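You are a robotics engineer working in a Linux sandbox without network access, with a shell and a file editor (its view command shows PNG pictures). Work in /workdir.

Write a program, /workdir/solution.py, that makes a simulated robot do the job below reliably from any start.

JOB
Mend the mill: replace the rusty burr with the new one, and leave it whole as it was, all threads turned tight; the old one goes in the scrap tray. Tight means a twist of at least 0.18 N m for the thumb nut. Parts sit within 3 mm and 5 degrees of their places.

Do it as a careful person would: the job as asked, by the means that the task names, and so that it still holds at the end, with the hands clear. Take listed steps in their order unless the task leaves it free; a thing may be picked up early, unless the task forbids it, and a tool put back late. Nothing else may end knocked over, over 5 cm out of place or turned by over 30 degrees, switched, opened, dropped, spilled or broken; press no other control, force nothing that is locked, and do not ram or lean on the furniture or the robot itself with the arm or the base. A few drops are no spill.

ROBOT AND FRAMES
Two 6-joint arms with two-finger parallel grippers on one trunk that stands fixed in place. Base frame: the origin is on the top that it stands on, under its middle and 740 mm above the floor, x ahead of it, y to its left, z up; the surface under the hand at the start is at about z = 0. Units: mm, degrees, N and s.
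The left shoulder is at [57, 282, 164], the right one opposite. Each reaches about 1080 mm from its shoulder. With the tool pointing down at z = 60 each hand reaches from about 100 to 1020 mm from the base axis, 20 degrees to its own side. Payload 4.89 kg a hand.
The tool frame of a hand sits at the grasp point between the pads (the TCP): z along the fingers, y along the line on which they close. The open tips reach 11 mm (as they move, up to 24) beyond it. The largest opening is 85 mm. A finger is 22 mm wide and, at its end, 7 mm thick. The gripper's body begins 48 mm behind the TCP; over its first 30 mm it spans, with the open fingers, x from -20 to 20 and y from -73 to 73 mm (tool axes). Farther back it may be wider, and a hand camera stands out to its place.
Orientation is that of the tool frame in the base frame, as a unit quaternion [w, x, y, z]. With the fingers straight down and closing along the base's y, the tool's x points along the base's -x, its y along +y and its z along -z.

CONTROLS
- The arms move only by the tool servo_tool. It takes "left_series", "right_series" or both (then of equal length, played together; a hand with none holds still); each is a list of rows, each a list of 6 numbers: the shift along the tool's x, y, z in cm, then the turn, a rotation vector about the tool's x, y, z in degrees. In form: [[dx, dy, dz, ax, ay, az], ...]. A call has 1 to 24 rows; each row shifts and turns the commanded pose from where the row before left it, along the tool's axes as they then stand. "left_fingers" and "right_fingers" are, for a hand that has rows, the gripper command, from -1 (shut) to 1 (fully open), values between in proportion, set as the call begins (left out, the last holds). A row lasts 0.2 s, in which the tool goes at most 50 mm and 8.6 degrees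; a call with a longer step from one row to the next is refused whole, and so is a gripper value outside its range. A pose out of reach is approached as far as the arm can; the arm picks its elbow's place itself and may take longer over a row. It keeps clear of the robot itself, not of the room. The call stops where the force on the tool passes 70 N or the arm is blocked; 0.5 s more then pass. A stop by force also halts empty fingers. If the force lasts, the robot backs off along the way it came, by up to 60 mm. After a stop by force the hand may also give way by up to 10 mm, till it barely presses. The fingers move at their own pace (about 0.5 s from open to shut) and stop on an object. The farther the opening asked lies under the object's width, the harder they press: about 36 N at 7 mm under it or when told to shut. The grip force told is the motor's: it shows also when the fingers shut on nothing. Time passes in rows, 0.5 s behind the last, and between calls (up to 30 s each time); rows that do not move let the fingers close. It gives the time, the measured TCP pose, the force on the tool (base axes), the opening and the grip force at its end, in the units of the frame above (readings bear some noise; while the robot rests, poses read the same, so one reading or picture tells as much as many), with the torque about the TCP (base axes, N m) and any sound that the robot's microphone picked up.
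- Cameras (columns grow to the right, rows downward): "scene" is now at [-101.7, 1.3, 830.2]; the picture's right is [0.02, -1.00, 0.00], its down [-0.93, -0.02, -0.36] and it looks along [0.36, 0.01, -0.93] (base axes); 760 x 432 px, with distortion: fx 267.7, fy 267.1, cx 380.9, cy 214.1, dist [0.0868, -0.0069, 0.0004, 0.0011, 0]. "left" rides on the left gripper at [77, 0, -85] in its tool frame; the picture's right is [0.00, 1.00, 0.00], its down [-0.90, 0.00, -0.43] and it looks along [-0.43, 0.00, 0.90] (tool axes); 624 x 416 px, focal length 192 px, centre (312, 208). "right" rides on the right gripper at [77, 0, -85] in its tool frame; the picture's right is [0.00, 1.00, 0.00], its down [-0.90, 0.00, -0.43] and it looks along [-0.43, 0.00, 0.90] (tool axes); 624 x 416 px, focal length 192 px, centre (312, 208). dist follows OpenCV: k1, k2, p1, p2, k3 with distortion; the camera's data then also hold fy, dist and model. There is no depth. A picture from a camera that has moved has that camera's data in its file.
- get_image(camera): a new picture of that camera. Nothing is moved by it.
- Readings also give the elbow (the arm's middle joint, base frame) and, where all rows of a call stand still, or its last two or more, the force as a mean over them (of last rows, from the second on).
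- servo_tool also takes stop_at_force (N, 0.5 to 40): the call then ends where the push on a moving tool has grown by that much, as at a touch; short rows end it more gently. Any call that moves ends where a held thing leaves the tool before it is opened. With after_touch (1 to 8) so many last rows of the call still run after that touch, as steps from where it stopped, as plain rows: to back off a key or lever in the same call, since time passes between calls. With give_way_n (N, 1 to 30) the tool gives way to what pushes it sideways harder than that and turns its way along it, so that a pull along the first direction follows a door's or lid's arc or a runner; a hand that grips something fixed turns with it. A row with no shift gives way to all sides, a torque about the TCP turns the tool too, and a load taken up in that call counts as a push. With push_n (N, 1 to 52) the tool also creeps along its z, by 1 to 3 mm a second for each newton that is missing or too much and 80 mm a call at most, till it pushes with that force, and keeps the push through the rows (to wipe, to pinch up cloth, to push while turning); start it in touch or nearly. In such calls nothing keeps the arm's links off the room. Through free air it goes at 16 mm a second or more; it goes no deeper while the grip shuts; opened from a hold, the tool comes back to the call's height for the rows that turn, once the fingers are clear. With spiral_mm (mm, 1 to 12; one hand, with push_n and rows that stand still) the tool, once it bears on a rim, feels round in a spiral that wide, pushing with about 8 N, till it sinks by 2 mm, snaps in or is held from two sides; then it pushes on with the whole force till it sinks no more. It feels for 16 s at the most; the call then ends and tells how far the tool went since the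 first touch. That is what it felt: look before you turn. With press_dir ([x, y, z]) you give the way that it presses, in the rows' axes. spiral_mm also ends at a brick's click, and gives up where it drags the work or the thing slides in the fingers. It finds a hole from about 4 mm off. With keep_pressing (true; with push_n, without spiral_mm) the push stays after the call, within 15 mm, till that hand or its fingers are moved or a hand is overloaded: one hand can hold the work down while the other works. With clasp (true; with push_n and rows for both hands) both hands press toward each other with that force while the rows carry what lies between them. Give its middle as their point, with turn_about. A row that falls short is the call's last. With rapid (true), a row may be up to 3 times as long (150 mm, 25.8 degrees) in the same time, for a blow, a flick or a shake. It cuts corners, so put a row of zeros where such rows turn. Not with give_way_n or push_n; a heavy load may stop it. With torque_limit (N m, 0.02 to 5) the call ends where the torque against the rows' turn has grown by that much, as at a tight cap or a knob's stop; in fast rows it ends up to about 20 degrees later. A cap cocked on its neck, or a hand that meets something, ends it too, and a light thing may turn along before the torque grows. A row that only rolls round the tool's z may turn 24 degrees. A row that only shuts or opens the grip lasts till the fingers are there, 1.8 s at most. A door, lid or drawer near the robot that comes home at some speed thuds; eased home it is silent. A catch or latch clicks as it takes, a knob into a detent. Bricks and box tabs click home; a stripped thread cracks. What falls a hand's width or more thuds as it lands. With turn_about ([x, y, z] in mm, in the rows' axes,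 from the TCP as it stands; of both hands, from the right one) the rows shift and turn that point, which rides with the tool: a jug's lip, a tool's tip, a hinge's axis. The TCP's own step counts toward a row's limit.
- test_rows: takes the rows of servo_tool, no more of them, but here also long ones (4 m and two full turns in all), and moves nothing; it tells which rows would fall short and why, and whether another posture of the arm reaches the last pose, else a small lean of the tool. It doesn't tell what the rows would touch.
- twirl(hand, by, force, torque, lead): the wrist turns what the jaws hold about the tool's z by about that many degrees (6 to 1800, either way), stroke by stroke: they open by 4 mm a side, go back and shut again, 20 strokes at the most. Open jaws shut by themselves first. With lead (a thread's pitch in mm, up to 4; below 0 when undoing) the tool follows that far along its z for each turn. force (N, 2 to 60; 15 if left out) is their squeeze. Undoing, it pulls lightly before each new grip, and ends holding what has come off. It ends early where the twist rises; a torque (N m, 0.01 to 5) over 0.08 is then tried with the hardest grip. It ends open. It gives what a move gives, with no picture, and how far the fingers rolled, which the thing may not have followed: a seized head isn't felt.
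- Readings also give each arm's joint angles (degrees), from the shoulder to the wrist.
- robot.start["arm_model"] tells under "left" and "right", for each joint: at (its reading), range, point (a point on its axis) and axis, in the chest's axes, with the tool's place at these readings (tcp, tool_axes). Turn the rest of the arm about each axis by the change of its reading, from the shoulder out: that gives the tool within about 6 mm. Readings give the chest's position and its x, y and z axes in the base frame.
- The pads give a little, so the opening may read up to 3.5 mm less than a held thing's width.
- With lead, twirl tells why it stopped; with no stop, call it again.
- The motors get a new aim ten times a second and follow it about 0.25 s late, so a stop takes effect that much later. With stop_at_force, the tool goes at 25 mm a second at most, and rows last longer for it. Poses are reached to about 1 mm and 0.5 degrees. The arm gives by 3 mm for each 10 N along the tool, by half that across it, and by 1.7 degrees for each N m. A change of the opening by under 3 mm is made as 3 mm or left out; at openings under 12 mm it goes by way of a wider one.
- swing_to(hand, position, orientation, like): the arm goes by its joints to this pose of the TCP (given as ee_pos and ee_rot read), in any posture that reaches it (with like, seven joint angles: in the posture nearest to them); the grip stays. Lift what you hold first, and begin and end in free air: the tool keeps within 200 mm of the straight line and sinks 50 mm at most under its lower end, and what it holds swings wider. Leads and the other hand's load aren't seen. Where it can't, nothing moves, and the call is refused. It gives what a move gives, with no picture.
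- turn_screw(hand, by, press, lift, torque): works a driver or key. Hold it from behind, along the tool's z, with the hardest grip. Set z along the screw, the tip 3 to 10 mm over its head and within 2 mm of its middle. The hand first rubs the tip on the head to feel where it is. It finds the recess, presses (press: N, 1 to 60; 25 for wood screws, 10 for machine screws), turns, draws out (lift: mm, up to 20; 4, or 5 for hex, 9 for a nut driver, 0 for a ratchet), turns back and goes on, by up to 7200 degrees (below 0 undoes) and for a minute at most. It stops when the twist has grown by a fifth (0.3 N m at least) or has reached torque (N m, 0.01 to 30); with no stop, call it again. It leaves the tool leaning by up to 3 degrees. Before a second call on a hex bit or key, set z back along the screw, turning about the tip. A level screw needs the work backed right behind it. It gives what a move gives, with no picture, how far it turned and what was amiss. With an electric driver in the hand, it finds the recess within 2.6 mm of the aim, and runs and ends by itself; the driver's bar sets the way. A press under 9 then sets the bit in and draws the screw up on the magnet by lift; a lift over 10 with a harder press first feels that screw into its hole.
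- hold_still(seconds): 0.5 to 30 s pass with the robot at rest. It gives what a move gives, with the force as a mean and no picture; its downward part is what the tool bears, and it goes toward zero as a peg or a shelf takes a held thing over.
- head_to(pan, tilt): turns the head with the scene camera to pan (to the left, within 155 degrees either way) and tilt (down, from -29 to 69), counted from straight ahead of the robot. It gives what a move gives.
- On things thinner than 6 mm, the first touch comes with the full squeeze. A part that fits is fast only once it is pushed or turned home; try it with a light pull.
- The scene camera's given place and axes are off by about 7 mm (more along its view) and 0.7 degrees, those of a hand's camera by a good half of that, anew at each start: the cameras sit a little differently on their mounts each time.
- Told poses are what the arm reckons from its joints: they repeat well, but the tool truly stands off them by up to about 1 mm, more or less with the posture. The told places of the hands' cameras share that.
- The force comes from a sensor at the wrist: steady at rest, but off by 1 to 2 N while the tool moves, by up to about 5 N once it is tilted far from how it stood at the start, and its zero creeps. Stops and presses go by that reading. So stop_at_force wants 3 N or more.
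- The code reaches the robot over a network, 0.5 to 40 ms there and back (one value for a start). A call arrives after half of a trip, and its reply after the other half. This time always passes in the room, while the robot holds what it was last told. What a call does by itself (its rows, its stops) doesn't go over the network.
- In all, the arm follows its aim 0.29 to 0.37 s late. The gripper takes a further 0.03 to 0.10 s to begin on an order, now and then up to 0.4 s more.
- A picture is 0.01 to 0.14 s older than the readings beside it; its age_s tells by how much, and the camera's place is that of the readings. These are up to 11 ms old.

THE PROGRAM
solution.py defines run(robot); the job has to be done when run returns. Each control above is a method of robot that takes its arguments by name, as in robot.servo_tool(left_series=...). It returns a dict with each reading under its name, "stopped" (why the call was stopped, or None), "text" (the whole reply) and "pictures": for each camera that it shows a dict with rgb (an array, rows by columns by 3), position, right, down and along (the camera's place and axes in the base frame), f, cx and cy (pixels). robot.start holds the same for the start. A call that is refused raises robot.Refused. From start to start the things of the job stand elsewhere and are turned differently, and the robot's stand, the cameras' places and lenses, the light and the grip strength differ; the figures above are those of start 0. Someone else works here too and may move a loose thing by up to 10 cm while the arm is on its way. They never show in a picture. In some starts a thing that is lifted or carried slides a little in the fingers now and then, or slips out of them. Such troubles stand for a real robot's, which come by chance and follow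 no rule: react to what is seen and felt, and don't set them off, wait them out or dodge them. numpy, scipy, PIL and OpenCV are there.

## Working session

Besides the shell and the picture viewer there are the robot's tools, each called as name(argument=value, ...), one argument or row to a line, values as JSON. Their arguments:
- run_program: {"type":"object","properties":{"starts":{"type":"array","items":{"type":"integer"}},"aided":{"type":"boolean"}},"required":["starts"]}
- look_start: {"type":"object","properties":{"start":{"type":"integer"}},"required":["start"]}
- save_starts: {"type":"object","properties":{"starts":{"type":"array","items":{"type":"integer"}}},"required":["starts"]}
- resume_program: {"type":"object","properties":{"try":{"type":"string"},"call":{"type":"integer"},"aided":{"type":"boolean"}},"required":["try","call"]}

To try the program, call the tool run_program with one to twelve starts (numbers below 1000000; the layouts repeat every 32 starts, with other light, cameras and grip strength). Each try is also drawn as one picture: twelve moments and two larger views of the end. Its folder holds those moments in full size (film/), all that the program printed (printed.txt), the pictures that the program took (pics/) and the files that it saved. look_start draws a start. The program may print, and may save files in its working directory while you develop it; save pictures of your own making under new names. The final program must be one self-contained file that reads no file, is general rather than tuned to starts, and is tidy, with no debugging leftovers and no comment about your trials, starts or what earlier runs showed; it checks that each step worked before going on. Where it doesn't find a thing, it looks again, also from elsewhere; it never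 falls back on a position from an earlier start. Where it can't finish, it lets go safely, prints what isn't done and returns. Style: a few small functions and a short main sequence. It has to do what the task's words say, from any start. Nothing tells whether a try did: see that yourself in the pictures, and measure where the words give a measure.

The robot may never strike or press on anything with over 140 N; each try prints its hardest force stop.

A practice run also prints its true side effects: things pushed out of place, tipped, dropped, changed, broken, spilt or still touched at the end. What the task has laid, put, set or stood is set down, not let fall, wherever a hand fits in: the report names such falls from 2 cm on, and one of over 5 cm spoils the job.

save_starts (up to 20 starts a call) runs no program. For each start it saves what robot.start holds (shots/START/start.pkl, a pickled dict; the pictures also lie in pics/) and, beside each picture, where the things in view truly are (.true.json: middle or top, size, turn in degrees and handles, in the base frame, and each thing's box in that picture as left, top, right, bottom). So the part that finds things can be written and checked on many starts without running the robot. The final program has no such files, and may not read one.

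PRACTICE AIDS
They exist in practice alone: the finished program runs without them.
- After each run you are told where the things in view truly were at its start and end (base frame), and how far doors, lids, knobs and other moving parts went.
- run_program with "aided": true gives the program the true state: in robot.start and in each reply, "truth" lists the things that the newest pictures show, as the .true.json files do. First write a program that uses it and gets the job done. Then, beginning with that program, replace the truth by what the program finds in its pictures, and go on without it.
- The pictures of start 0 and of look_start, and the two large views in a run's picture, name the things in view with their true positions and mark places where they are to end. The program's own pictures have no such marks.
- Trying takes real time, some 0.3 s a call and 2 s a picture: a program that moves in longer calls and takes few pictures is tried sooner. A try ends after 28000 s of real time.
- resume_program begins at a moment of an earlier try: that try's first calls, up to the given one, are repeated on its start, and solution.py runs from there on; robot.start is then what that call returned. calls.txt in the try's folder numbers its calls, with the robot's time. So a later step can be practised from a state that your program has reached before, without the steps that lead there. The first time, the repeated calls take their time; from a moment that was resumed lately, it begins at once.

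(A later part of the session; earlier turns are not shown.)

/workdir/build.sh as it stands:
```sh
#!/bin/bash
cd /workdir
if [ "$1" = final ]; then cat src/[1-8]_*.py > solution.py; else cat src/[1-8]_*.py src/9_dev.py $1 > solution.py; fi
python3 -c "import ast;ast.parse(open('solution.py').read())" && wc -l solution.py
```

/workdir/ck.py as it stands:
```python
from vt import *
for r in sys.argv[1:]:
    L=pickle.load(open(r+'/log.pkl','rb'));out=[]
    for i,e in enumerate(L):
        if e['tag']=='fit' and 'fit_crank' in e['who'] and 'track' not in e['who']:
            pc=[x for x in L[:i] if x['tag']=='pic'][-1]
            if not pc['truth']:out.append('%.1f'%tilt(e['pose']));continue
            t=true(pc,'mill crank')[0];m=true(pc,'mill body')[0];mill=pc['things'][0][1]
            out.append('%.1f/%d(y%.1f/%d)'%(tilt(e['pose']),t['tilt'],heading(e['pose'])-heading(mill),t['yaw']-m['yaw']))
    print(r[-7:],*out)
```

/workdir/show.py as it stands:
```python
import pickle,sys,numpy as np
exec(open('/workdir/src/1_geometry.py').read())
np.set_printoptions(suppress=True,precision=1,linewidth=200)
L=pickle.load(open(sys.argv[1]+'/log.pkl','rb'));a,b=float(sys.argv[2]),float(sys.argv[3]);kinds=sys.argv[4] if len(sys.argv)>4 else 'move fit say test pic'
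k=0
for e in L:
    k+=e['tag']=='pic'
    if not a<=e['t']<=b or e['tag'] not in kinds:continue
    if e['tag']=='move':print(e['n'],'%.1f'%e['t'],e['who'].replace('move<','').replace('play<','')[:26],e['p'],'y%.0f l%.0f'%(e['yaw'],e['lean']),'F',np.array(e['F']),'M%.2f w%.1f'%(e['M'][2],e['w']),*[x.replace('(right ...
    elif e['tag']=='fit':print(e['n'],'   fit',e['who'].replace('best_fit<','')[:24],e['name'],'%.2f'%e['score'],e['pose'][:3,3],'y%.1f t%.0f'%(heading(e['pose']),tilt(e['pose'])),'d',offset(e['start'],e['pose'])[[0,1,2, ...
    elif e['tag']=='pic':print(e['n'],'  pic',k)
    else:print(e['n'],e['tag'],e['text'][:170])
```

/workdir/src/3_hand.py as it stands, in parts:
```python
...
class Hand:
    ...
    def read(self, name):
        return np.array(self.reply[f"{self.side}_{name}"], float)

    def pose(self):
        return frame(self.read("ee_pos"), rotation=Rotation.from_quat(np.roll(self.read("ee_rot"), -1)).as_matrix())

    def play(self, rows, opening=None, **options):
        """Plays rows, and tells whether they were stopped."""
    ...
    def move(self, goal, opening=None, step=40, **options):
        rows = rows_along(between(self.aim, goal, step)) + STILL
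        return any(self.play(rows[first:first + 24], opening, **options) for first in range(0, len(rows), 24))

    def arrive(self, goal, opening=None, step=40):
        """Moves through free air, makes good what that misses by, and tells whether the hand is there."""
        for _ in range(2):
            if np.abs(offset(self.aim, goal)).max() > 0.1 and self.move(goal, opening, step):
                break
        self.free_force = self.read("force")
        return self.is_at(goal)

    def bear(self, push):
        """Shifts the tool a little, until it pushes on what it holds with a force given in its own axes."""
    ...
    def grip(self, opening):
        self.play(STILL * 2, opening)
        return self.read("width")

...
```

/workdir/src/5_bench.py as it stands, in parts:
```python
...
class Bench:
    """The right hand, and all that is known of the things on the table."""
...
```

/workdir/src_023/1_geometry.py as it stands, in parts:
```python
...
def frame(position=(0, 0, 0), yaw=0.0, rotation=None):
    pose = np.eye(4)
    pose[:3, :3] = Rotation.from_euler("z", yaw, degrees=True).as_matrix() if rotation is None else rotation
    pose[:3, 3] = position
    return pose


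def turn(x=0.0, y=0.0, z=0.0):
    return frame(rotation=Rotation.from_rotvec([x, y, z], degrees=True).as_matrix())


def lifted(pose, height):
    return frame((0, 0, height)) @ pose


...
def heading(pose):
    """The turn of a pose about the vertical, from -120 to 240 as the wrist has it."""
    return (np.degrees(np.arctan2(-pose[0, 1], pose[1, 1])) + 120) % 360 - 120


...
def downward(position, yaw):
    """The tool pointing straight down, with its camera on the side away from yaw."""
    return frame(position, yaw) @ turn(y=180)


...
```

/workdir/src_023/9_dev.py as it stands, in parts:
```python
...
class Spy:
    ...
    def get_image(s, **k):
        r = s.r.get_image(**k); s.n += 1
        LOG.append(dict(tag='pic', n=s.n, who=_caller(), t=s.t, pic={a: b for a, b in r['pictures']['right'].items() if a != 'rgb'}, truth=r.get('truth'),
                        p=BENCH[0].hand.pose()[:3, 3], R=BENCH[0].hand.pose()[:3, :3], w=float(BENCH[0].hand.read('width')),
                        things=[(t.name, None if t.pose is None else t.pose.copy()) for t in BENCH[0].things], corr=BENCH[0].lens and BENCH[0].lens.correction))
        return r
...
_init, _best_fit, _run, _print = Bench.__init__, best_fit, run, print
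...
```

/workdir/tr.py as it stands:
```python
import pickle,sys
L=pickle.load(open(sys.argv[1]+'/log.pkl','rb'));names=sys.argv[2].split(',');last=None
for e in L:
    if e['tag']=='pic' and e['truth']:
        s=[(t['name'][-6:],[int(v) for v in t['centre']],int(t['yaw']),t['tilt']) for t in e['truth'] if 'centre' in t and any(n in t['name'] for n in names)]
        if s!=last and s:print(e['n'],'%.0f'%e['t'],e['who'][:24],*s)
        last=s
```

run_program(
  starts=[5,9,10,12,13,14,15,16,17,18,19,20],
  aided=true,
)

```text
start 5: the program ran to its end; ended at 759 s after 418 calls; force stops 0; side effects: none; picture: runs/025_start5/film.png
truly, at the start (base frame, mm): mill body middle [189.0, 51.0, 58.0], turned -114.0 degrees; new burr middle [215.0, -133.0, 31.0], turned -89.0 degrees; cone shaft middle [189.0, 51.0, 113.0], turned -114.0 degrees; red hopper middle [189.0, 51.0, 121.0], turned -114.0 degrees; mill crank middle [173.0, 15.0, 164.0], turned -114.0 degrees; thumb nut middle [215.0, 111.0, 114.0], turned -114.0 degrees; thumb nut middle [162.0, -9.0, 114.0], turned -114.0 degrees; rusty burr middle [189.0, 51.0, 89.0], turned -114.0 degrees; scrap tray top [214.0, 286.0, 4.0], turned -64.0 degrees; leaflet middle [482.0, 79.0, 133.0], turned -108.0 degrees; scrap tray middle [214.0, 286.0, 14.0], turned -64.0 degrees
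truly, at the end (base frame, mm): mill body middle [189.0, 51.0, 58.0], turned -114.0 degrees; new burr middle [189.0, 51.0, 89.0], turned -113.0 degrees; cone shaft middle [189.0, 51.0, 113.0], turned -113.0 degrees; red hopper middle [189.0, 51.0, 121.0], turned -114.0 degrees; mill crank middle [174.0, 16.0, 164.0], turned -113.0 degrees; thumb nut middle [215.0, 111.0, 114.0], turned -130.0 degrees; thumb nut middle [162.0, -9.0, 114.0], turned -29.0 degrees; rusty burr middle [214.0, 289.0, 15.0], turned -61.0 degrees; scrap tray top [214.0, 286.0, 4.0], turned -64.0 degrees; maple block middle [215.0, -133.0, 10.0], turned -89.0 degrees; leaflet middle [482.0, 79.0, 133.0], turned -108.0 degrees; scrap tray middle [214.0, 286.0, 14.0], turned -64.0 degrees
[756 s, call 417] The mill is mended.

start 9: the program ran to its end; ended at 1281 s after 711 calls; force stops 0; side effects: none; picture: runs/025_start9/film.png
truly, at the start (base frame, mm): mill body middle [182.0, 84.0, 58.0], turned -116.0 degrees; new burr middle [231.0, -142.0, 31.0], turned -100.0 degrees; cone shaft middle [182.0, 84.0, 113.0], turned -116.0 degrees; red hopper middle [182.0, 84.0, 121.0], turned -116.0 degrees; mill crank middle [165.0, 49.0, 164.0], turned -116.0 degrees; thumb nut middle [211.0, 144.0, 114.0], turned -116.0 degrees; thumb nut middle [153.0, 25.0, 114.0], turned -116.0 degrees; rusty burr middle [182.0, 84.0, 89.0], turned -116.0 degrees; scrap tray top [207.0, 295.0, 4.0], turned -112.0 degrees; leaflet middle [446.0, 75.0, 133.0], turned -96.0 degrees; grey drying tray middle [600.0, -230.0, 589.0], turned 0.0 degrees; scrap tray middle [207.0, 295.0, 14.0], turned -112.0 degrees
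truly, at the end (base frame, mm): mill body middle [182.0, 84.0, 58.0], turned -117.0 degrees; new burr middle [182.0, 85.0, 89.0], turned -116.0 degrees; cone shaft middle [182.0, 84.0, 113.0], turned -117.0 degrees; red hopper middle [182.0, 84.0, 121.0], turned -117.0 degrees; mill crank middle [164.0, 50.0, 164.0], turned -117.0 degrees; thumb nut middle [212.0, 143.0, 114.0], turned -91.0 degrees; thumb nut middle [153.0, 25.0, 114.0], turned -117.0 degrees; rusty burr middle [208.0, 297.0, 15.0], turned -22.0 degrees; scrap tray top [207.0, 295.0, 4.0], turned -112.0 degrees; leaflet middle [447.0, 75.0, 133.0], turned -96.0 degrees; scrap tray middle [207.0, 295.0, 14.0], turned -112.0 degrees; maple block middle [231.0, -142.0, 10.0], turned -100.0 degrees
[512 s, call 281] Trying again: the thumb nut slipped out of the fingers.
[580 s, call 322] Trying again: the thumb nut is not on its stud.
[721 s, call 398] Trying again: the thumb nut slipped out of the fingers.
[784 s, call 432] Trying again: the thumb nut did not touch down.
[865 s, call 477] Trying again: the thumb nut is not on its stud.
[1275 s, call 710] The mill is mended.

start 10: the program ran to its end; ended at 1339 s after 1228 calls; force stops 0; side effects: none; picture: runs/025_start10/film.png
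truly, at the start (base frame, mm): mill body middle [184.0, 81.0, 58.0], turned -78.0 degrees; new burr middle [225.0, -129.0, 31.0], turned -115.0 degrees; cone shaft middle [184.0, 80.0, 113.0], turned -78.0 degrees; red hopper middle [184.0, 81.0, 121.0], turned -78.0 degrees; mill crank middle [192.0, 42.0, 164.0], turned -78.0 degrees; thumb nut middle [170.0, 145.0, 114.0], turned -78.0 degrees; thumb nut middle [198.0, 16.0, 114.0], turned -78.0 degrees; rusty burr middle [184.0, 81.0, 89.0], turned -78.0 degrees; scrap tray top [232.0, 285.0, 4.0], turned -83.0 degrees; leaflet middle [435.0, -21.0, 133.0], turned -98.0 degrees; scrap tray middle [232.0, 285.0, 14.0], turned -83.0 degrees
truly, at the end (base frame, mm): mill body middle [183.0, 80.0, 58.0], turned -78.0 degrees; new burr middle [184.0, 80.0, 89.0], turned -77.0 degrees; cone shaft middle [183.0, 81.0, 113.0], turned -78.0 degrees; red hopper middle [392.0, 435.0, 21.0], turned -60.0 degrees; mill crank middle [121.0, -112.0, 18.0], turned -90.0 degrees; thumb nut middle [346.0, 374.0, 10.0], turned 18.0 degrees; thumb nut middle [300.0, 164.0, 10.0], turned -43.0 degrees; rusty burr middle [229.0, 284.0, 15.0], turned 8.0 degrees; scrap tray top [232.0, 285.0, 4.0], turned -83.0 degrees; scrap tray middle [232.0, 285.0, 14.0], turned -83.0 degrees
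[465 s, call 329] Trying again: the hopper is not upright.
[625 s, call 499] Trying again: the hopper is not upright.
[789 s, call 670] Trying again: the hopper is not upright.
[952 s, call 842] Trying again: the hopper is not upright.
[1118 s, call 1014] Trying again: the hopper is not upright.
[1280 s, call 1185] Trying again: the hopper is not upright.
[1326 s, call 1227] Stopped: the hopper could not be handled. Not done: fitting the hopper, tightening a thumb nut, tightening a thumb nut, turning the shaft back, fitting the crank.

start 12: the program ran to its end; ended at 1010 s after 561 calls; force stops 0; side effects: none; picture: runs/025_start12/film.png
truly, at the start (base frame, mm): mill body middle [268.0, 43.0, 58.0], turned -81.0 degrees; new burr middle [285.0, -165.0, 31.0], turned -93.0 degrees; cone shaft middle [268.0, 43.0, 113.0], turned -81.0 degrees; red hopper middle [268.0, 43.0, 121.0], turned -81.0 degrees; mill crank middle [274.0, 4.0, 164.0], turned -81.0 degrees; thumb nut middle [258.0, 108.0, 114.0], turned -81.0 degrees; thumb nut middle [278.0, -22.0, 114.0], turned -81.0 degrees; rusty burr middle [268.0, 43.0, 89.0], turned -81.0 degrees; scrap tray top [251.0, 299.0, 4.0], turned -108.0 degrees; leaflet middle [503.0, 160.0, 133.0], turned -104.0 degrees; maple block middle [285.0, -165.0, 10.0], turned -93.0 degrees; long divider middle [600.0, -152.0, 607.0], turned 0.0 degrees; grey drying tray middle [600.0, -230.0, 589.0], turned 0.0 degrees; scrap tray middle [251.0, 299.0, 14.0], turned -108.0 degrees; lunch box lid middle [600.0, -315.0, 598.0], turned 0.0 degrees; hinge pin middle [282.0, -387.0, 21.0], turned -90.0 degrees
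truly, at the end (base frame, mm): mill body middle [267.0, 42.0, 58.0], turned -81.0 degrees; new burr middle [266.0, 43.0, 89.0], turned -81.0 degrees; cone shaft middle [267.0, 42.0, 113.0], turned -80.0 degrees; red hopper middle [267.0, 42.0, 121.0], turned -81.0 degrees; mill crank middle [273.0, 3.0, 163.0], turned -80.0 degrees; thumb nut middle [257.0, 108.0, 114.0], turned -27.0 degrees; thumb nut middle [276.0, -23.0, 114.0], turned 33.0 degrees; rusty burr middle [250.0, 300.0, 15.0], turned -18.0 degrees; scrap tray top [251.0, 299.0, 4.0], turned -108.0 degrees; leaflet middle [503.0, 160.0, 133.0], turned -104.0 degrees; maple block middle [285.0, -165.0, 10.0], turned -93.0 degrees; scrap tray middle [251.0, 299.0, 14.0], turned -108.0 degrees
[1005 s, call 558] Stopped: the crank hangs askew. Not done: fitting the crank.

start 13: the program ran to its end; ended at 719 s after 398 calls; force stops 0; side effects: none; picture: runs/025_start13/film.png
truly, at the start (base frame, mm): mill body middle [170.0, 39.0, 58.0], turned -73.0 degrees; new burr middle [208.0, -198.0, 31.0], turned -74.0 degrees; cone shaft middle [170.0, 39.0, 113.0], turned -73.0 degrees; red hopper middle [170.0, 39.0, 121.0], turned -73.0 degrees; mill crank middle [182.0, 2.0, 164.0], turned -73.0 degrees; thumb nut middle [151.0, 102.0, 114.0], turned -73.0 degrees; thumb nut middle [190.0, -24.0, 114.0], turned -73.0 degrees; rusty burr middle [170.0, 39.0, 89.0], turned -73.0 degrees; scrap tray top [189.0, 244.0, 4.0], turned -71.0 degrees; grey drying tray middle [550.0, -280.0, 589.0], turned 0.0 degrees; lunch box lid middle [550.0, -365.0, 598.0], turned 0.0 degrees; leaflet middle [445.0, 142.0, 133.0], turned -72.0 degrees; scrap tray middle [189.0, 244.0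, 14.0], turned -71.0 degrees
truly, at the end (base frame, mm): mill body middle [170.0, 38.0, 58.0], turned -73.0 degrees; new burr middle [170.0, 38.0, 89.0], turned -73.0 degrees; cone shaft middle [170.0, 39.0, 113.0], turned -73.0 degrees; red hopper middle [169.0, 39.0, 121.0], turned -73.0 degrees; mill crank middle [182.0, 2.0, 164.0], turned -72.0 degrees; thumb nut middle [150.0, 102.0, 114.0], turned -4.0 degrees; thumb nut middle [189.0, -25.0, 114.0], turned 33.0 degrees; rusty burr middle [192.0, 248.0, 15.0], turned -69.0 degrees; scrap tray top [189.0, 245.0, 4.0], turned -71.0 degrees; scrap tray middle [189.0, 245.0, 14.0], turned -71.0 degrees; leaflet middle [445.0, 142.0, 133.0], turned -72.0 degrees; maple block middle [208.0, -198.0, 10.0], turned -74.0 degrees
[716 s, call 397] The mill is mended.

start 14: the program ran to its end; ended at 865 s after 480 calls; force stops 0; side effects: none; picture: runs/025_start14/film.png
truly, at the start (base frame, mm): mill body middle [258.0, 77.0, 58.0], turned -84.0 degrees; new burr middle [237.0, -152.0, 31.0], turned -117.0 degrees; cone shaft middle [258.0, 77.0, 113.0], turned -84.0 degrees; red hopper middle [258.0, 77.0, 121.0], turned -84.0 degrees; mill crank middle [262.0, 38.0, 164.0], turned -84.0 degrees; thumb nut middle [250.0, 143.0, 114.0], turned -84.0 degrees; thumb nut middle [265.0, 12.0, 114.0], turned -84.0 degrees; rusty burr middle [258.0, 77.0, 89.0], turned -84.0 degrees; scrap tray top [227.0, 271.0, 4.0], turned -78.0 degrees; foil burrito middle [555.0, 295.0, 602.0], turned 0.0 degrees; foil burrito middle [555.0, 370.0, 602.0], turned 0.0 degrees; teal lunch box middle [600.0, 90.0, 609.0], turned -90.0 degrees; bamboo tray middle [600.0, 410.0, 585.0], turned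 0.0 degrees; leaflet middle [479.0, 30.0, 133.0], turned -89.0 degrees; grey drying tray middle [600.0, -230.0, 589.0], turned 0.0 degrees; lunch box lid middle [600.0, -315.0, 598.0], turned 0.0 degrees
truly, at the end (base frame, mm): mill body middle [257.0, 77.0, 58.0], turned -83.0 degrees; new burr middle [258.0, 76.0, 89.0], turned -83.0 degrees; cone shaft middle [257.0, 76.0, 113.0], turned -83.0 degrees; red hopper middle [257.0, 76.0, 121.0], turned -83.0 degrees; mill crank middle [262.0, 37.0, 164.0], turned -83.0 degrees; thumb nut middle [250.0, 142.0, 114.0], turned 32.0 degrees; thumb nut middle [265.0, 11.0, 114.0], turned -95.0 degrees; rusty burr middle [225.0, 270.0, 15.0], turned 12.0 degrees; scrap tray top [227.0, 271.0, 4.0], turned -78.0 degrees; leaflet middle [479.0, 30.0, 133.0], turned -89.0 degrees; foil burrito middle [555.0, 295.0, 602.0], turned 0.0 degrees; foil burrito middle [555.0, 370.0, 602.0], turned 0.0 degrees; scrap tray middle [227.0, 271.0, 14.0], turned -78.0 degrees; maple block middle [237.0, -152.0, 10.0], turned -117.0 degrees; teal lunch box middle [600.0, 90.0, 609.0], turned -90.0 degrees; bamboo tray middle [600.0, 410.0, 585.0], turned 0.0 degrees
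[861 s, call 479] The mill is mended.

start 15: the program ran to its end; ended at 667 s after 367 calls; force stops 0; side effects: none; picture: runs/025_start15/film.png
truly, at the start (base frame, mm): mill body middle [274.0, 66.0, 58.0], turned -94.0 degrees; new burr middle [233.0, -152.0, 31.0], turned -72.0 degrees; cone shaft middle [274.0, 66.0, 113.0], turned -94.0 degrees; red hopper middle [274.0, 66.0, 121.0], turned -94.0 degrees; mill crank middle [271.0, 27.0, 164.0], turned -94.0 degrees; thumb nut middle [279.0, 132.0, 114.0], turned -94.0 degrees; thumb nut middle [269.0, 0.0, 114.0], turned -94.0 degrees; rusty burr middle [274.0, 66.0, 89.0], turned -94.0 degrees; scrap tray top [287.0, 270.0, 4.0], turned -65.0 degrees; yellow pot lid middle [524.0, 456.0, 590.0], turned 90.0 degrees; foil burrito middle [555.0, 370.0, 602.0], turned 0.0 degrees; bamboo tray middle [600.0, 410.0, 585.0], turned 0.0 degrees; foil burrito middle [555.0, 295.0, 602.0], turned 0.0 degrees; green pot lid middle [600.0, 456.0, 590.0], turned 90.0 degrees; short divider middle [540.0, -95.0, 607.0], turned 0.0 degrees; teal lunch box middle [600.0, 90.0, 609.0], turned -90.0 degrees
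truly, at the end (base frame, mm): mill body middle [273.0, 66.0, 58.0], turned -95.0 degrees; new burr middle [274.0, 66.0, 89.0], turned -94.0 degrees; cone shaft middle [273.0, 65.0, 113.0], turned -94.0 degrees; red hopper middle [273.0, 65.0, 121.0], turned -95.0 degrees; mill crank middle [270.0, 26.0, 164.0], turned -94.0 degrees; thumb nut middle [279.0, 131.0, 114.0], turned -142.0 degrees; thumb nut middle [268.0, 0.0, 114.0], turned -9.0 degrees; rusty burr middle [288.0, 269.0, 15.0], turned -64.0 degrees; scrap tray top [287.0, 270.0, 4.0], turned -65.0 degrees; foil burrito middle [555.0, 295.0, 602.0], turned 0.0 degrees; leaflet middle [525.0, 143.0, 133.0], turned -75.0 degrees; foil burrito middle [555.0, 370.0, 602.0], turned 0.0 degrees; scrap tray middle [287.0, 270.0, 14.0], turned -65.0 degrees; maple block middle [233.0, -152.0, 10.0], turned -72.0 degrees; teal lunch box middle [600.0, 90.0, 609.0], turned -90.0 degrees; bamboo tray middle [600.0, 410.0, 585.0], turned 0.0 degrees
[663 s, call 366] The mill is mended.

start 16: the program ran to its end; ended at 202 s after 97 calls; force stops 0; side effects: none; picture: runs/025_start16/film.png
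truly, at the start (base frame, mm): mill body middle [169.0, 148.0, 58.0], turned -109.0 degrees; new burr middle [227.0, -122.0, 31.0], turned -74.0 degrees; cone shaft middle [169.0, 148.0, 113.0], turned -109.0 degrees; red hopper middle [169.0, 148.0, 121.0], turned -109.0 degrees; mill crank middle [157.0, 111.0, 164.0], turned -109.0 degrees; thumb nut middle [190.0, 211.0, 114.0], turned -109.0 degrees; thumb nut middle [148.0, 86.0, 114.0], turned -109.0 degrees; rusty burr middle [169.0, 148.0, 89.0], turned -109.0 degrees; scrap tray top [229.0, 366.0, 4.0], turned -76.0 degrees; leaflet middle [499.0, 138.0, 133.0], turned -83.0 degrees; scrap tray middle [229.0, 366.0, 14.0], turned -76.0 degrees
truly, at the end (base frame, mm): mill body middle [169.0, 148.0, 58.0], turned -108.0 degrees; new burr middle [227.0, -122.0, 31.0], turned -74.0 degrees; cone shaft middle [170.0, 148.0, 113.0], turned -108.0 degrees; red hopper middle [169.0, 148.0, 121.0], turned -108.0 degrees; mill crank middle [303.0, 71.0, 18.0], turned -60.0 degrees; thumb nut middle [190.0, 211.0, 114.0], turned -108.0 degrees; thumb nut middle [51.0, 92.0, 13.0], turned 111.0 degrees; rusty burr middle [169.0, 148.0, 89.0], turned -108.0 degrees; scrap tray top [229.0, 366.0, 4.0], turned -76.0 degrees; maple block middle [227.0, -122.0, 10.0], turned -74.0 degrees; scrap tray middle [229.0, 366.0, 14.0], turned -76.0 degrees; leaflet middle [499.0, 138.0, 133.0], turned -83.0 degrees
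[161 s, call 75] Trying again: the thumb nut slipped out of the fingers.
[192 s, call 94] Stopped: the thumb nut lies where the hand cannot grip it. Not done: taking off a thumb nut, taking off a thumb nut, taking off the hopper, putting the rusty burr in the scrap tray, fitting the new burr, fitting the hopper, tightening a thumb nut, tightening a thumb nut, turning the shaft back, fitting the crank.

start 17: the program ran to its end; ended at 792 s after 446 calls; force stops 0; side effects: none; picture: runs/025_start17/film.png
truly, at the start (base frame, mm): mill body middle [223.0, 47.0, 58.0], turned -79.0 degrees; new burr middle [283.0, -177.0, 31.0], turned -112.0 degrees; cone shaft middle [223.0, 47.0, 113.0], turned -79.0 degrees; red hopper middle [223.0, 47.0, 121.0], turned -79.0 degrees; mill crank middle [231.0, 9.0, 164.0], turned -79.0 degrees; thumb nut middle [210.0, 112.0, 114.0], turned -79.0 degrees; thumb nut middle [236.0, -17.0, 114.0], turned -79.0 degrees; rusty burr middle [223.0, 47.0, 89.0], turned -79.0 degrees; scrap tray top [207.0, 244.0, 4.0], turned -75.0 degrees; leaflet middle [495.0, 30.0, 133.0], turned -99.0 degrees; short divider middle [540.0, -145.0, 607.0], turned 0.0 degrees; yellow pot lid middle [524.0, 406.0, 590.0], turned 90.0 degrees; foil burrito middle [555.0, 320.0, 602.0], turned 0.0 degrees; foil burrito middle [555.0, 245.0, 602.0], turned 0.0 degrees; bamboo tray middle [600.0, 360.0, 585.0], turned 0.0 degrees; teal lunch box middle [600.0, 40.0, 609.0], turned -90.0 degrees
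truly, at the end (base frame, mm): mill body middle [223.0, 47.0, 58.0], turned -79.0 degrees; new burr middle [223.0, 47.0, 89.0], turned -79.0 degrees; cone shaft middle [223.0, 47.0, 113.0], turned -78.0 degrees; red hopper middle [222.0, 47.0, 121.0], turned -79.0 degrees; mill crank middle [231.0, 9.0, 164.0], turned -78.0 degrees; thumb nut middle [210.0, 112.0, 114.0], turned 24.0 degrees; thumb nut middle [236.0, -17.0, 114.0], turned 7.0 degrees; rusty burr middle [208.0, 246.0, 15.0], turned -75.0 degrees; scrap tray top [208.0, 244.0, 4.0], turned -75.0 degrees; foil burrito middle [555.0, 245.0, 602.0], turned 0.0 degrees; leaflet middle [495.0, 30.0, 133.0], turned -99.0 degrees; scrap tray middle [208.0, 244.0, 14.0], turned -75.0 degrees; maple block middle [283.0, -176.0, 10.0], turned -112.0 degrees; bamboo tray middle [600.0, 360.0, 585.0], turned 0.0 degrees; teal lunch box middle [600.0, 40.0, 609.0], turned -90.0 degrees
[788 s, call 445] The mill is mended.

start 18: the program ran to its end; ended at 668 s after 366 calls; force stops 0; side effects: none; picture: runs/025_start18/film.png
truly, at the start (base frame, mm): mill body middle [208.0, 7.0, 58.0], turned -65.0 degrees; new burr middle [282.0, -211.0, 31.0], turned -73.0 degrees; cone shaft middle [208.0, 6.0, 113.0], turned -65.0 degrees; red hopper middle [208.0, 7.0, 121.0], turned -65.0 degrees; mill crank middle [225.0, -29.0, 164.0], turned -65.0 degrees; thumb nut middle [180.0, 66.0, 114.0], turned -65.0 degrees; thumb nut middle [237.0, -53.0, 114.0], turned -65.0 degrees; rusty burr middle [208.0, 7.0, 89.0], turned -65.0 degrees; scrap tray top [288.0, 236.0, 4.0], turned -110.0 degrees; maple block middle [282.0, -211.0, 10.0], turned -73.0 degrees; leaflet middle [498.0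, 114.0, 133.0], turned -86.0 degrees; scrap tray middle [288.0, 236.0, 14.0], turned -110.0 degrees
truly, at the end (base frame, mm): mill body middle [207.0, 6.0, 58.0], turned -64.0 degrees; new burr middle [207.0, 6.0, 89.0], turned -63.0 degrees; cone shaft middle [207.0, 5.0, 113.0], turned -64.0 degrees; red hopper middle [207.0, 6.0, 121.0], turned -64.0 degrees; mill crank middle [224.0, -29.0, 164.0], turned -64.0 degrees; thumb nut middle [178.0, 65.0, 114.0], turned -54.0 degrees; thumb nut middle [236.0, -54.0, 114.0], turned 68.0 degrees; rusty burr middle [287.0, 237.0, 15.0], turned -19.0 degrees; scrap tray top [288.0, 236.0, 4.0], turned -110.0 degrees; maple block middle [283.0, -211.0, 10.0], turned -73.0 degrees; leaflet middle [498.0, 114.0, 133.0], turned -86.0 degrees; scrap tray middle [288.0, 236.0, 14.0], turned -110.0 degrees
[665 s, call 365] The mill is mended.

start 19: the program ran to its end; ended at 728 s after 398 calls; force stops 0; side effects: none; picture: runs/025_start19/film.png
truly, at the start (base frame, mm): mill body middle [181.0, 202.0, 58.0], turned -106.0 degrees; new burr middle [190.0, -38.0, 31.0], turned -84.0 degrees; cone shaft middle [181.0, 202.0, 113.0], turned -106.0 degrees; red hopper middle [181.0, 202.0, 121.0], turned -106.0 degrees; mill crank middle [171.0, 165.0, 164.0], turned -106.0 degrees; thumb nut middle [199.0, 266.0, 114.0], turned -106.0 degrees; thumb nut middle [164.0, 139.0, 114.0], turned -106.0 degrees; rusty burr middle [181.0, 202.0, 89.0], turned -106.0 degrees; scrap tray top [239.0, 403.0, 4.0], turned -78.0 degrees; leaflet middle [424.0, 177.0, 133.0], turned -93.0 degrees; scrap tray middle [239.0, 403.0, 14.0], turned -78.0 degrees
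truly, at the end (base frame, mm): mill body middle [181.0, 202.0, 58.0], turned -105.0 degrees; new burr middle [181.0, 202.0, 89.0], turned -105.0 degrees; cone shaft middle [181.0, 202.0, 113.0], turned -105.0 degrees; red hopper middle [181.0, 202.0, 121.0], turned -105.0 degrees; mill crank middle [171.0, 165.0, 164.0], turned -105.0 degrees; thumb nut middle [199.0, 266.0, 114.0], turned -19.0 degrees; thumb nut middle [163.0, 139.0, 114.0], turned -17.0 degrees; rusty burr middle [236.0, 406.0, 15.0], turned 12.0 degrees; scrap tray top [239.0, 403.0, 4.0], turned -78.0 degrees; leaflet middle [424.0, 177.0, 133.0], turned -93.0 degrees; scrap tray middle [239.0, 403.0, 14.0], turned -78.0 degrees; maple block middle [190.0, -38.0, 10.0], turned -84.0 degrees
[724 s, call 397] The mill is mended.

start 20: the program ran to its end; ended at 846 s after 472 calls; force stops 0; side effects: none; picture: runs/025_start20/film.png
truly, at the start (base frame, mm): mill body middle [138.0, 86.0, 58.0], turned -82.0 degrees; new burr middle [199.0, -154.0, 31.0], turned -110.0 degrees; cone shaft middle [138.0, 85.0, 113.0], turned -82.0 degrees; red hopper middle [138.0, 86.0, 121.0], turned -82.0 degrees; mill crank middle [144.0, 47.0, 164.0], turned -82.0 degrees; thumb nut middle [129.0, 151.0, 114.0], turned -82.0 degrees; thumb nut middle [148.0, 20.0, 114.0], turned -82.0 degrees; rusty burr middle [138.0, 86.0, 89.0], turned -82.0 degrees; scrap tray top [207.0, 303.0, 4.0], turned -108.0 degrees; leaflet middle [420.0, 42.0, 133.0], turned -89.0 degrees; scrap tray middle [207.0, 303.0, 14.0], turned -108.0 degrees
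truly, at the end (base frame, mm): mill body middle [138.0, 85.0, 58.0], turned -82.0 degrees; new burr middle [138.0, 84.0, 89.0], turned -82.0 degrees; cone shaft middle [138.0, 84.0, 113.0], turned -80.0 degrees; red hopper middle [138.0, 85.0, 121.0], turned -82.0 degrees; mill crank middle [144.0, 46.0, 164.0], turned -81.0 degrees; thumb nut middle [129.0, 150.0, 114.0], turned -27.0 degrees; thumb nut middle [148.0, 19.0, 114.0], turned -53.0 degrees; rusty burr middle [207.0, 304.0, 15.0], turned -18.0 degrees; scrap tray top [207.0, 303.0, 4.0], turned -108.0 degrees; leaflet middle [420.0, 42.0, 133.0], turned -89.0 degrees; scrap tray middle [207.0, 303.0, 14.0], turned -108.0 degrees; maple block middle [199.0, -155.0, 10.0], turned -110.0 degrees
[842 s, call 471] The mill is mended.
```

```bash
cd /workdir; python3 ck.py runs/025_start*; echo; python3 tr.py runs/025_start10 hopper | head -12; python3 show.py runs/025_start10 255 330 | cut -c1-210 | awk '!/ test /{print} / test /{n++; if(n<8)print}' | head -70
```

```text
start10
start12 5.1/5(y1.7/1) 4.0/5(y1.6/1) 5.5/5(y1.3/1) 5.5/5(y1.1/1) 5.2/5(y1.4/1) 5.3/5(y0.5/0) 4.8/5(y-0.1/-1) 5.3/5(y0.3/0) 5.3/5(y0.7/0) 5.1/5(y1.2/0)
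start13 2.4/2(y0.9/1)
start14 4.8/5(y0.6/0) 5.0/5(y0.9/0) 4.9/5(y0.4/0) 4.9/5(y0.6/0) 2.7/3(y0.8/0)
start15 2.5/3(y0.6/1)
start16
start17 4.4/5(y0.3/0) 4.7/5(y0.2/0) 4.3/5(y0.6/1) 4.8/5(y0.2/0) 1.9/2(y0.5/1)
start18 3.2/3(y0.1/0)
start19 3.5/3(y0.2/0)
start20 4.8/5(y1.5/2) 4.7/5(y1.7/2) 4.7/5(y1.8/2) 2.3/2(y0.4/1)
_start5 2.8/3(y1.0/1)
_start9 4.7/5(y-1.6/-1) 4.7/5(y-1.2/-1) 4.7/5(y-0.9/0) 4.6/5(y0.0/0) 2.3/2(y-0.2/0)

6 10 look<survey<run ('hopper', [184, 81, 121], -78, 0)
81 171 look<set_down<park ('hopper', [183, 80, 121], -78, 0)
166 294 look<set_down<park ('hopper', [362, 284, 21], -121, 0)
216 374 look<take<fetch ('hopper', [361, 283, 21], -121, 0)
226 387 look<set_down<fetch ('hopper', [390, 435, 21], -60, 0)
244 397 look<take<fetch ('hopper', [391, 434, 21], -61, 0)
252 407 look<set_down<fetch ('hopper', [391, 435, 21], -61, 0)
270 416 look<take<fetch ('hopper', [392, 434, 21], -61, 0)
278 427 look<set_down<fetch ('hopper', [392, 436, 21], -60, 0)
295 435 look<take<fetch ('hopper', [392, 435, 21], -60, 0)
321 455 look<take<fetch ('hopper', [392, 434, 21], -60, 0)
329 465 look<set_down<fetch ('hopper', [392, 436, 21], -60, 0)
122 256.4 lift_off [168.3 144.7 157.3] y205 l0 F [-1.2 -1.  -1.7] M0.01 w25.2
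124 259.4 arrive [344.9 374.6 157.8] y180 l1 F [-1.  -1.1 -1.2] M0.00 w25.2
125 261.3 arrive [344.8 375.1  46.3] y180 l0 F [-1.1 -0.6 -1.1] M0.02 w25.2
126 263.4 set_down [344.9 374.9  28.9] y180 l0 F [-0.7 -0.8  0.1] M0.00 w25.2 stopped in row 7 : the force on the tool changed by as much as was asked
127 264.7 grip<release [344.9 374.9  28.8] y180 l0 F [-0.9 -1.1 -0.3] M0.00 w42.5
128 266.2 release [344.7 375.1  73.7] y180 l0 F [-1.1 -0.7 -0.8] M0.00 w42.5
129   pic 15
129    fit track<set_down<park thumb nut 0.72 [345.2 374.4  -0. ] y0.6 t0 d [ 0.4 -0.7 -0.   0.2]
130 268.6 arrive [344.6 375.  198.3] y180 l0 F [-1.  -0.9 -1. ] M-0.01 w42.5
131 271.5 arrive [182.6  79.1 198.5] y102 l0 F [-1.  -0.2 -1.2] M0.02 w78.5
132   pic 16
132    fit track<approach<fetch mill 0.74 [182.4  79.8   0. ] y-77.5 t0 d [-0.6  0.3  0.   0.1]
132    fit track<approach<fetch hopper 0.77 [182.5  80.  100. ] y-77.6 t0 d [ 0.2  0.2  0.  -0.1]
133 273.4 take [182.8  80.6 176.7] y103 l0 F [-0.8 -0.6 -0.3] M0.02 w78.5
134 275.9 take [182.7  80.7 138.5] y103 l0 F [-0.9 -0.7 -0.5] M0.01 w78.5
135 277.3 grip<take [182.6  80.6 138.7] y103 l0 F [-1.  -0.8 -0.1] M0.01 w59.9
136   pic 17
136    fit track<take<fetch hopper 0.80 [182.8  80.  100. ] y-77.6 t0 d [ 0.1 -0.   0.  -0. ]
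137 281.8 lift_off [182.1  80.2 208.3] y103 l0 F [-1.  -0.5 -3.3] M-0.01 w59.9
138 test right hand would fall short: row 4, 5 (row 4: joint 3 at its end (1 is at the shoulder); short by 49.0 mm and 1.0 degrees; no clear posture reaches the last pose from her
139 test right hand would fall short: row 4, 5 (row 4: joint 3 at its end (1 is at the shoulder); short by 48.0 mm and 9.0 degrees; another posture of the arm reaches the last pos
140 test right hand would fall short: row 5, 6 (row 5: joint 3 at its end (1 is at the shoulder); short by 50.0 mm and 13.0 degrees; no clear posture reaches the last pose from he
141 test right hand would fall short: row 4, 5 (row 4: joint 3 at its end (1 is at the shoulder); short by 49.0 mm and 2.0 degrees; no clear posture reaches the last pose from her
142 test right hand would fall short: row 4, 5 (row 4: joint 3 at its end (1 is at the shoulder); short by 48.0 mm and 5.0 degrees; no clear posture reaches the last pose from her
143 test right hand would fall short: row 5, 6 (row 5: joint 3 at its end (1 is at the shoulder); short by 45.0 mm and 12.0 degrees; another posture of the arm reaches the last po
144 test right hand would fall short: row 6, 7 (row 6: joint 3 at its end (1 is at the shoulder); short by 51.0 mm and 15.0 degrees; no clear posture reaches the last pose from he
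160 284.7 arrive [182.1  80.1 217.9] y103 l0 F [-0.9 -0.7 -2.8] M0.00 w59.9
161 287.0 arrive [360.9 284.7 218.1] y60 l0 F [-1.1 -1.  -2.5] M0.01 w59.9
162 289.3 arrive [360.7 284.4  55.7] y60 l0 F [-1.1 -0.9 -2.1] M0.02 w59.9
163 291.4 set_down [360.6 284.4  38.4] y60 l0 F [-1.  -0.7 -2.3] M0.01 w59.9 stopped in row 7 : the force on the tool changed by as much as was asked
164 292.7 grip<release [360.6 284.4  38.4] y60 l0 F [-1.  -0.7 -0.6] M0.01 w78.5
165 294.3 release [360.4 284.2  83.2] y60 l0 F [-1.  -0.6 -1.1] M0.01 w78.5
166   pic 18
166    fit track<set_down<park hopper 0.75 [360.3 283.7  -0. ] y239.8 t0 d [ 0.2 -0.3 -0.   0.1]
167 296.6 arrive [360.5 284.2 175.2] y60 l0 F [-0.8 -0.8 -0.7] M-0.01 w78.5
168 299.0 arrive [182.4  79.7 174.8] y103 l0 F [-0.5 -0.4 -1. ] M0.01 w64.4
169   pic 19
169    fit track<approach<fetch mill 0.82 [182.3  79.8   0. ] y-77.5 t0 d [-0.1  0.   0.   0. ]
169    fit track<approach<fetch rusty burr 0.81 [182.4  79.3  78. ] y-77.9 t0 d [ 0.1 -0.5 -0.  -0.4]
170 301.0 take [182.   79.7 153.1] y102 l0 F [-1.1 -0.3 -0.4] M0.02 w64.4
171 303.5 take [182.1  80.  115.3] y102 l0 F [-1.  -0.5 -0.4] M0.02 w64.4
172 305.5 grip<take [182.5  80.  115.3] y102 l0 F [-0.8 -0.6 -0.5] M0.03 w46.1
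173   pic 20
173    fit track<take<fetch rusty burr 0.78 [182.4  79.4  78. ] y-77.9 t0 d [-0.2  0.   0.   0. ]
174 310.8 lift_off [182.   79.3 206.1] y102 l0 F [-1.  -0.6 -2.5] M0.00 w46.1
175 311.9 arrive [182.   79.4 216. ] y102 l0 F [-1.1 -0.7 -2.7] M0.02 w46.1
176 315.1 arrive [228.  284.8 216.2] y187 l0 F [-1.2 -0.9 -2.1] M0.00 w46.1
177 316.8 arrive [228.4 285.  119.9] y187 l0 F [-1.  -0.9 -2.1] M0.01 w46.1
178   pic 21
178    fit track<discard<bring scrap tray 0.51 [230.9 284.5   0. ] y97.8 t0 d [ 1.5 -0.4  0.   0.4]
179 318.5 arrive [228.4 284.7 120.6] y187 l0 F [-0.9 -0.6 -1.9] M0.00 w46.1
180 320.0 arrive [228.4 285.1  59.2] y187 l0 F [-0.7 -0.5 -2.1] M0.02 w46.1
181 322.0 set_down [228.6 285.3  41.5] y187 l0 F [-0.8 -0.5 -1.8] M0.03 w46.1 stopped in row 7 : the force on the tool changed by as much as was asked
182 323.4 grip<release [228.6 285.3  41.5] y187 l0 F [-0.6 -0.5 -0.2] M0.03 w64.4
183 325.1 release [228.7 285.4  86. ] y187 l0 F [-0.7 -0.7 -1. ] M0.00 w64.4
184   pic 22
184    fit track<set_down<discard rusty burr 0.75 [228.2 284.4   4. ] y7.6 t0 d [-1.1 -0.8 -0.  -0. ]
187 327.4 arrive [228.4 285.6 202.3] y187 l0 F [-0.5 -0.6 -0.5] M0.00 w64.4
```

```bash
cd /workdir && python3 show.py runs/025_start16 155 200 | cut -c1-210; python3 tr.py runs/025_start16 nut | tail -3; echo; python3 show.py runs/025_start12 640 740 move | grep -E "bear|fit_crank|insert|grip<rel" | cut -c1-120
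```

```text
71 155.7 unscrew<fetch [150.2  86.1 138.7] y205 l0 F [-1.2 -3.3  2.5] M0.00 w25.2
72 157.2 unscrew<fetch [150.1  86.6 141.3] y205 l0 F [-0.2 -2.4 -2. ] M0.01 w25.2
73 158.8 lift_off [149.   86.7 157. ] y205 l0 F [-0.6  0.1 -0.4] M-0.02 w25.2
75 161.0 arrive [135.8 -14.8 156.7] y180 l0 F [-0.2  0.4 -0.1] M0.00 w0.0 heard: thud stopped in row 5 : the held thing left the tool
75 say Trying again: the thumb nut slipped out of the fingers.
76 162.7 back_off [135.9 -14.7 201.4] y180 l0 F [-0.8  0.1 -0.4] M0.00 w0.0
77 164.4 grip<find_loose [135.9 -14.7 201.3] y180 l0 F [-0.7  0.2 -0.4] M-0.01 w84.8
78 165.8 arrive [135.7 -14.9 220.3] y180 l0 F [ 0.3 -0.3 -0.5] M0.01 w84.8
79 166.9 arrive [135.8 -14.9 220.2] y180 l0 F [-0.1 -0.3 -0.5] M0.00 w84.8
80   pic 12
81 170.9 arrive [135.6 -15.  220.1] y65 l0 F [-0.6 -0.2  0.3] M0.00 w84.8
82 172.0 arrive [135.6 -15.  220.1] y65 l0 F [-0.5 -0.2  0.1] M0.01 w84.8
83   pic 13
84 176.6 arrive [136.  -14.8 219.8] y-50 l0 F [-0.2  0.4  0.2] M-0.01 w84.8
85   pic 14
85    fit find_loose<bring<run thumb nut 0.03 [135.6 -14.7 130. ] y0.3 t0 d [-0.3  0.   0.6  0. ]
86 179.7 arrive [124.5  96.3 219.2] y-50 l0 F [-0.9  0.5 -0.5] M0.01 w84.8
87 181.0 arrive [124.6  96.  171.4] y-50 l0 F [0.  0.1 0.3] M0.01 w84.8
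88   pic 15
89 185.3 arrive [124.6  95.9 171.4] y65 l0 F [-0.4  0.3  0.3] M0.01 w84.8
90 186.6 arrive [124.7  96.  131.6] y65 l0 F [-0.8  0.   0.2] M0.00 w84.8
91   pic 16
92 188.6 arrive [124.7  96.2 172.7] y65 l0 F [-0.7  0.4 -1.1] M0.01 w84.8
93 192.3 arrive [124.7  96.3 172.4] y180 l0 F [-0.6  0.  -0.4] M-0.01 w84.8
94   pic 17
94    fit fit_lying<find_loose<bri thumb nut 0.52 [42.8 89.9 12.5] y-53.3 t91 d [-10.8  -3.8  12.5  83.3]
94    fit fit_lying<find_loose<bri thumb nut 0.54 [42.6 89.8 12.7] y-1.3 t92 d [-0.2 -0.1  0.2  0.4]
94    fit fit_lying<find_loose<bri thumb nut 0.54 [42.6 89.7 12.8] y-1.1 t92 d [-0.  -0.1 -0.   0.2]
94 say Stopped: the thumb nut lies where the hand cannot grip it. Not done: taking off a thumb nut, taking off a thumb nut, taking off the hopper, putting the rusty burr in the 
95 199.2 grip<back_off [124.7  96.3 172.5] y180 l0 F [-0.5 -0.2 -0.6] M-0.01 w84.8
6 10 look<survey<run ('mb nut', [190, 211, 114], -109, 0) ('mb nut', [148, 86, 114], -109, 0)
80 167 look<look_around<find_lo ('mb nut', [190, 211, 114], -108, 0) ('mb nut', [51, 92, 13], 111, 90)

354 665.8 insert [266.8  41.8 196.2] y101 l1 F [0.2 0.3 0.2] M0.02 w23.2
355 668.2 insert [266.7  42.5 172.6] y101 l1 F [-0.8  0.   1.4] M0.03 w23.2 stopped in row 9 : the force on the tool cha
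356 669.3 fit_crank [266.8  42.2 174.4] y101 l1 F [-0.1 -0.4 -0.6] M0.03 w23.2
357 671.0 fit_crank [266.6  41.6 172.5] y101 l1 F [-0.6 -1.7  4.9] M0.03 w23.2
358 672.2 bear<fit_crank [266.6  41.6 172.5] y101 l1 F [-0.6 -1.7  5.2] M0.02 w23.2
359 673.7 bear<fit_crank [266.6  41.5 172.4] y101 l1 F [-0.5 -0.6  3.3] M0.03 w23.2
360 675.1 bear<fit_crank [266.6  41.5 172.4] y101 l1 F [-0.6 -0.3  3.5] M0.03 w23.2
361 676.6 bear<fit_crank [266.7  41.1 172.4] y101 l1 F [-1.1  1.3  3.1] M0.02 w23.2
362 678.0 bear<fit_crank [266.7  41.1 172.4] y101 l1 F [-1.2  1.5  2.9] M0.03 w23.2
363 679.3 grip<release [266.9  41.3 171.4] y101 l1 F [-0.4  0.8  0.3] M0.01 w42.5
376 702.1 fit_crank [266.5  40.7 174.8] y99 l2 F [-0.4  0.7  0.6] M0.00 w23.2
377 703.7 fit_crank [266.6  41.  173.7] y99 l2 F [-1.1  0.3  5.1] M0.02 w23.2
378 705.0 bear<fit_crank [266.6  41.  173.7] y99 l2 F [-1.2  0.5  5. ] M0.02 w23.2
379 706.4 bear<fit_crank [266.6  41.  173.7] y99 l2 F [-1.3  0.4  5.1] M0.02 w23.2
380 707.9 bear<fit_crank [266.9  40.4 173.5] y99 l2 F [-1.2  1.2  2.5] M0.00 w23.2
381 709.4 bear<fit_crank [266.9  40.4 173.5] y99 l2 F [-0.8  1.   2.4] M0.01 w23.2
382 710.8 bear<fit_crank [266.9  40.6 173.5] y99 l2 F [-1.2  0.6  4.7] M0.02 w23.2
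383 712.5 grip<release [266.8  40.6 173.4] y99 l2 F [-0.5  0.5 -0.1] M0.01 w42.5
398 738.0 fit_crank [266.6  39.5 174.9] y99 l2 F [-0.2  0.2 -0.2] M0.03 w23.2
399 739.7 fit_crank [266.9  39.6 173.1] y99 l2 F [-0.2  0.5  3.1] M0.02 w23.2
```

```bash
cd /workdir && python3 show.py runs/025_start12 679 684 move | cut -c1-100; cat > x1.py <<'E'
def _exp(robot):
    bench=Bench(robot);h=bench.hand
    yaw=heading(h.aim);top=downward((266.9,42.3,164.2+24.4),yaw)
    def about(dx,pitch):return top@frame((dx,0,0))@frame((0,0,24.4))@turn(y=-pitch)@frame((0,0,-24.4))
    def report():
        r=robot.r.get_image(camera='right');h.aim=h.pose()
        return [(t['tilt'],int(t['foot_top_z'][0])) for t in r['truth'] if t['name']=='mill crank'][0]
    def force(): return (h.read('mean force')-h.free_force)@top[:3,:3]
    def reset():
        g=lifted(about(0,4.5),-15.5);h.arrive(lifted(g,22),42);h.move(g,step=5);h.grip(0);h.move(lifted(g,2),step=5);h.grip(42);h.move(lifted(g,25),step=10)
        return report()
    tl=report();_print(tl)
    for dx,pitch in ((0,0),(0,2),(-6,0),(-6,2),(-14,0)):
        line='dx %s pitch %s:'%(dx,pitch)
        for press,drag in ((4,0),(4,.7),(4,1.5),(8,1.5),(8,3)):
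            if tl[0]<5: tl=reset();line+=' [reset %s]'%(tl,)
            g=about(dx,pitch)
            h.arrive(lifted(g,12),0);h.grip(0);h.move(lifted(g,-4),step=2,stop_at_force=3)
            h.bear(np.array([0,0,press]));z=h.pose()[2,3]
            h.play([[drag/30,0,0,0,0,0]]*3+STILL*3);f=force()
            h.play([[0,0,-(press*.3+1.5)/200,0,0,0]]*20)
            h.move(lifted(top,15),step=10)
            tl=report();line+=' %s/%s z%.1f F(%.1f %.1f %.1f)%s'%(press,drag,z,*f,tl)
        _print(line)
_run=_exp
E
./build.sh x1.py
```

```text
363 679.3 grip<release [266.9  41.3 171.4] y101 l1 F [-0.4  0.8  0.3] M0.01 w42.5
364 680.8 release [266.9  40.4 215.7] y101 l1 F [-0.8  0.  -0.1] M0.01 w42.5
365 683.4 arrive [266.2  42.1 216.2] y29 l0 F [-0.3 -0.2  0.3] M0.03 w64.4
1345 solution.py
```

resume_program(
  try="025_start12",
  call=364,
  aided=true,
)

```text
start 12: the program ran to its end; ended at 1316 s after 432 calls; force stops 0; side effects: none; picture: runs/026_start12/film.png
truly, at the start (base frame, mm): mill body middle [268.0, 43.0, 58.0], turned -81.0 degrees; new burr middle [285.0, -165.0, 31.0], turned -93.0 degrees; cone shaft middle [268.0, 43.0, 113.0], turned -81.0 degrees; red hopper middle [268.0, 43.0, 121.0], turned -81.0 degrees; mill crank middle [274.0, 4.0, 164.0], turned -81.0 degrees; thumb nut middle [258.0, 108.0, 114.0], turned -81.0 degrees; thumb nut middle [278.0, -22.0, 114.0], turned -81.0 degrees; rusty burr middle [268.0, 43.0, 89.0], turned -81.0 degrees; scrap tray top [251.0, 299.0, 4.0], turned -108.0 degrees; leaflet middle [503.0, 160.0, 133.0], turned -104.0 degrees; maple block middle [285.0, -165.0, 10.0], turned -93.0 degrees; long divider middle [600.0, -152.0, 607.0], turned 0.0 degrees; grey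 drying tray middle [600.0, -230.0, 589.0], turned 0.0 degrees; scrap tray middle [251.0, 299.0, 14.0], turned -108.0 degrees; lunch box lid middle [600.0, -315.0, 598.0], turned 0.0 degrees; hinge pin middle [282.0, -387.0, 21.0], turned -90.0 degrees
truly, at the end (base frame, mm): mill body middle [267.0, 42.0, 58.0], turned -81.0 degrees; new burr middle [266.0, 43.0, 89.0], turned -81.0 degrees; cone shaft middle [267.0, 42.0, 113.0], turned -80.0 degrees; red hopper middle [267.0, 42.0, 121.0], turned -81.0 degrees; mill crank middle [274.0, 3.0, 163.0], turned -80.0 degrees; thumb nut middle [257.0, 107.0, 114.0], turned -27.0 degrees; thumb nut middle [277.0, -23.0, 114.0], turned 34.0 degrees; rusty burr middle [250.0, 300.0, 15.0], turned -18.0 degrees; scrap tray top [251.0, 299.0, 4.0], turned -108.0 degrees; maple block middle [285.0, -165.0, 10.0], turned -93.0 degrees; leaflet middle [503.0, 160.0, 133.0], turned -104.0 degrees; scrap tray middle [251.0, 299.0, 14.0], turned -108.0 degrees
(5, 140)
dx 0 pitch 0: 4/0 z189.0 F(-0.3 0.8 -4.1)(4, 142) [reset (5, 141)] 4/0.7 z189.1 F(0.1 0.0 -3.3)(4, 142) [reset (5, 141)] 4/1.5 z189.0 F(-2.6 -0.4 -3.3)(5, 140) 8/1.5 z189.2 F(-1.4 0.1 -8.0)(5, 140) 8/3 z188.8 F(-4.8 -0.2 -8.5)(3, 143)
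dx 0 pitch 2: [reset (5, 140)] 4/0 z189.2 F(-0.0 -0.2 -3.6)(5, 140) 4/0.7 z188.7 F(-0.7 0.5 -2.2)(3, 143) [reset (5, 141)] 4/1.5 z189.0 F(-1.6 0.2 -4.1)(3, 143) [reset (5, 140)] 8/1.5 z188.8 F(-1.9 -0.0 -6.6)(3, 143) [reset (5, 140)] 8/3 z188.6 F(-3.7 0.4 -6.9)(3, 143)
dx -6 pitch 0: [reset (5, 140)] 4/0 z189.2 F(-0.8 -0.4 -3.2)(4, 142) [reset (5, 141)] 4/0.7 z189.0 F(-0.3 -0.1 -5.2)(5, 140) 4/1.5 z189.1 F(-1.0 0.5 -4.0)(3, 142) [reset (5, 140)] 8/1.5 z188.7 F(-1.5 -0.0 -9.7)(3, 143) [reset (5, 140)] 8/3 z189.0 F(-3.5 0.6 -7.4)(3, 142)
dx -6 pitch 2: [reset (5, 140)] 4/0 z188.9 F(-0.3 0.1 -3.8)(4, 142) [reset (5, 140)] 4/0.7 z189.0 F(-0.9 0.1 -5.1)(3, 144) [reset (5, 140)] 4/1.5 z189.0 F(-1.2 0.9 -3.9)(3, 144) [reset (5, 140)] 8/1.5 z188.9 F(-3.1 -1.1 -7.5)(4, 142) [reset (5, 140)] 8/3 z189.0 F(-3.0 0.0 -8.4)(4, 142)
dx -14 pitch 0: [reset (5, 141)] 4/0 z189.2 F(-0.9 -0.9 -3.1)(3, 142) [reset (5, 141)] 4/0.7 z189.2 F(-0.9 0.8 -5.2)(5, 140) 4/1.5 z189.2 F(-1.4 0.5 -3.7)(4, 142) [reset (6, 141)] 8/1.5 z188.9 F(-2.6 0.2 -8.3)(3, 142) [reset (5, 140)] 8/3 z188.9 F(-5.1 1.1 -7.8)(5, 140)
```

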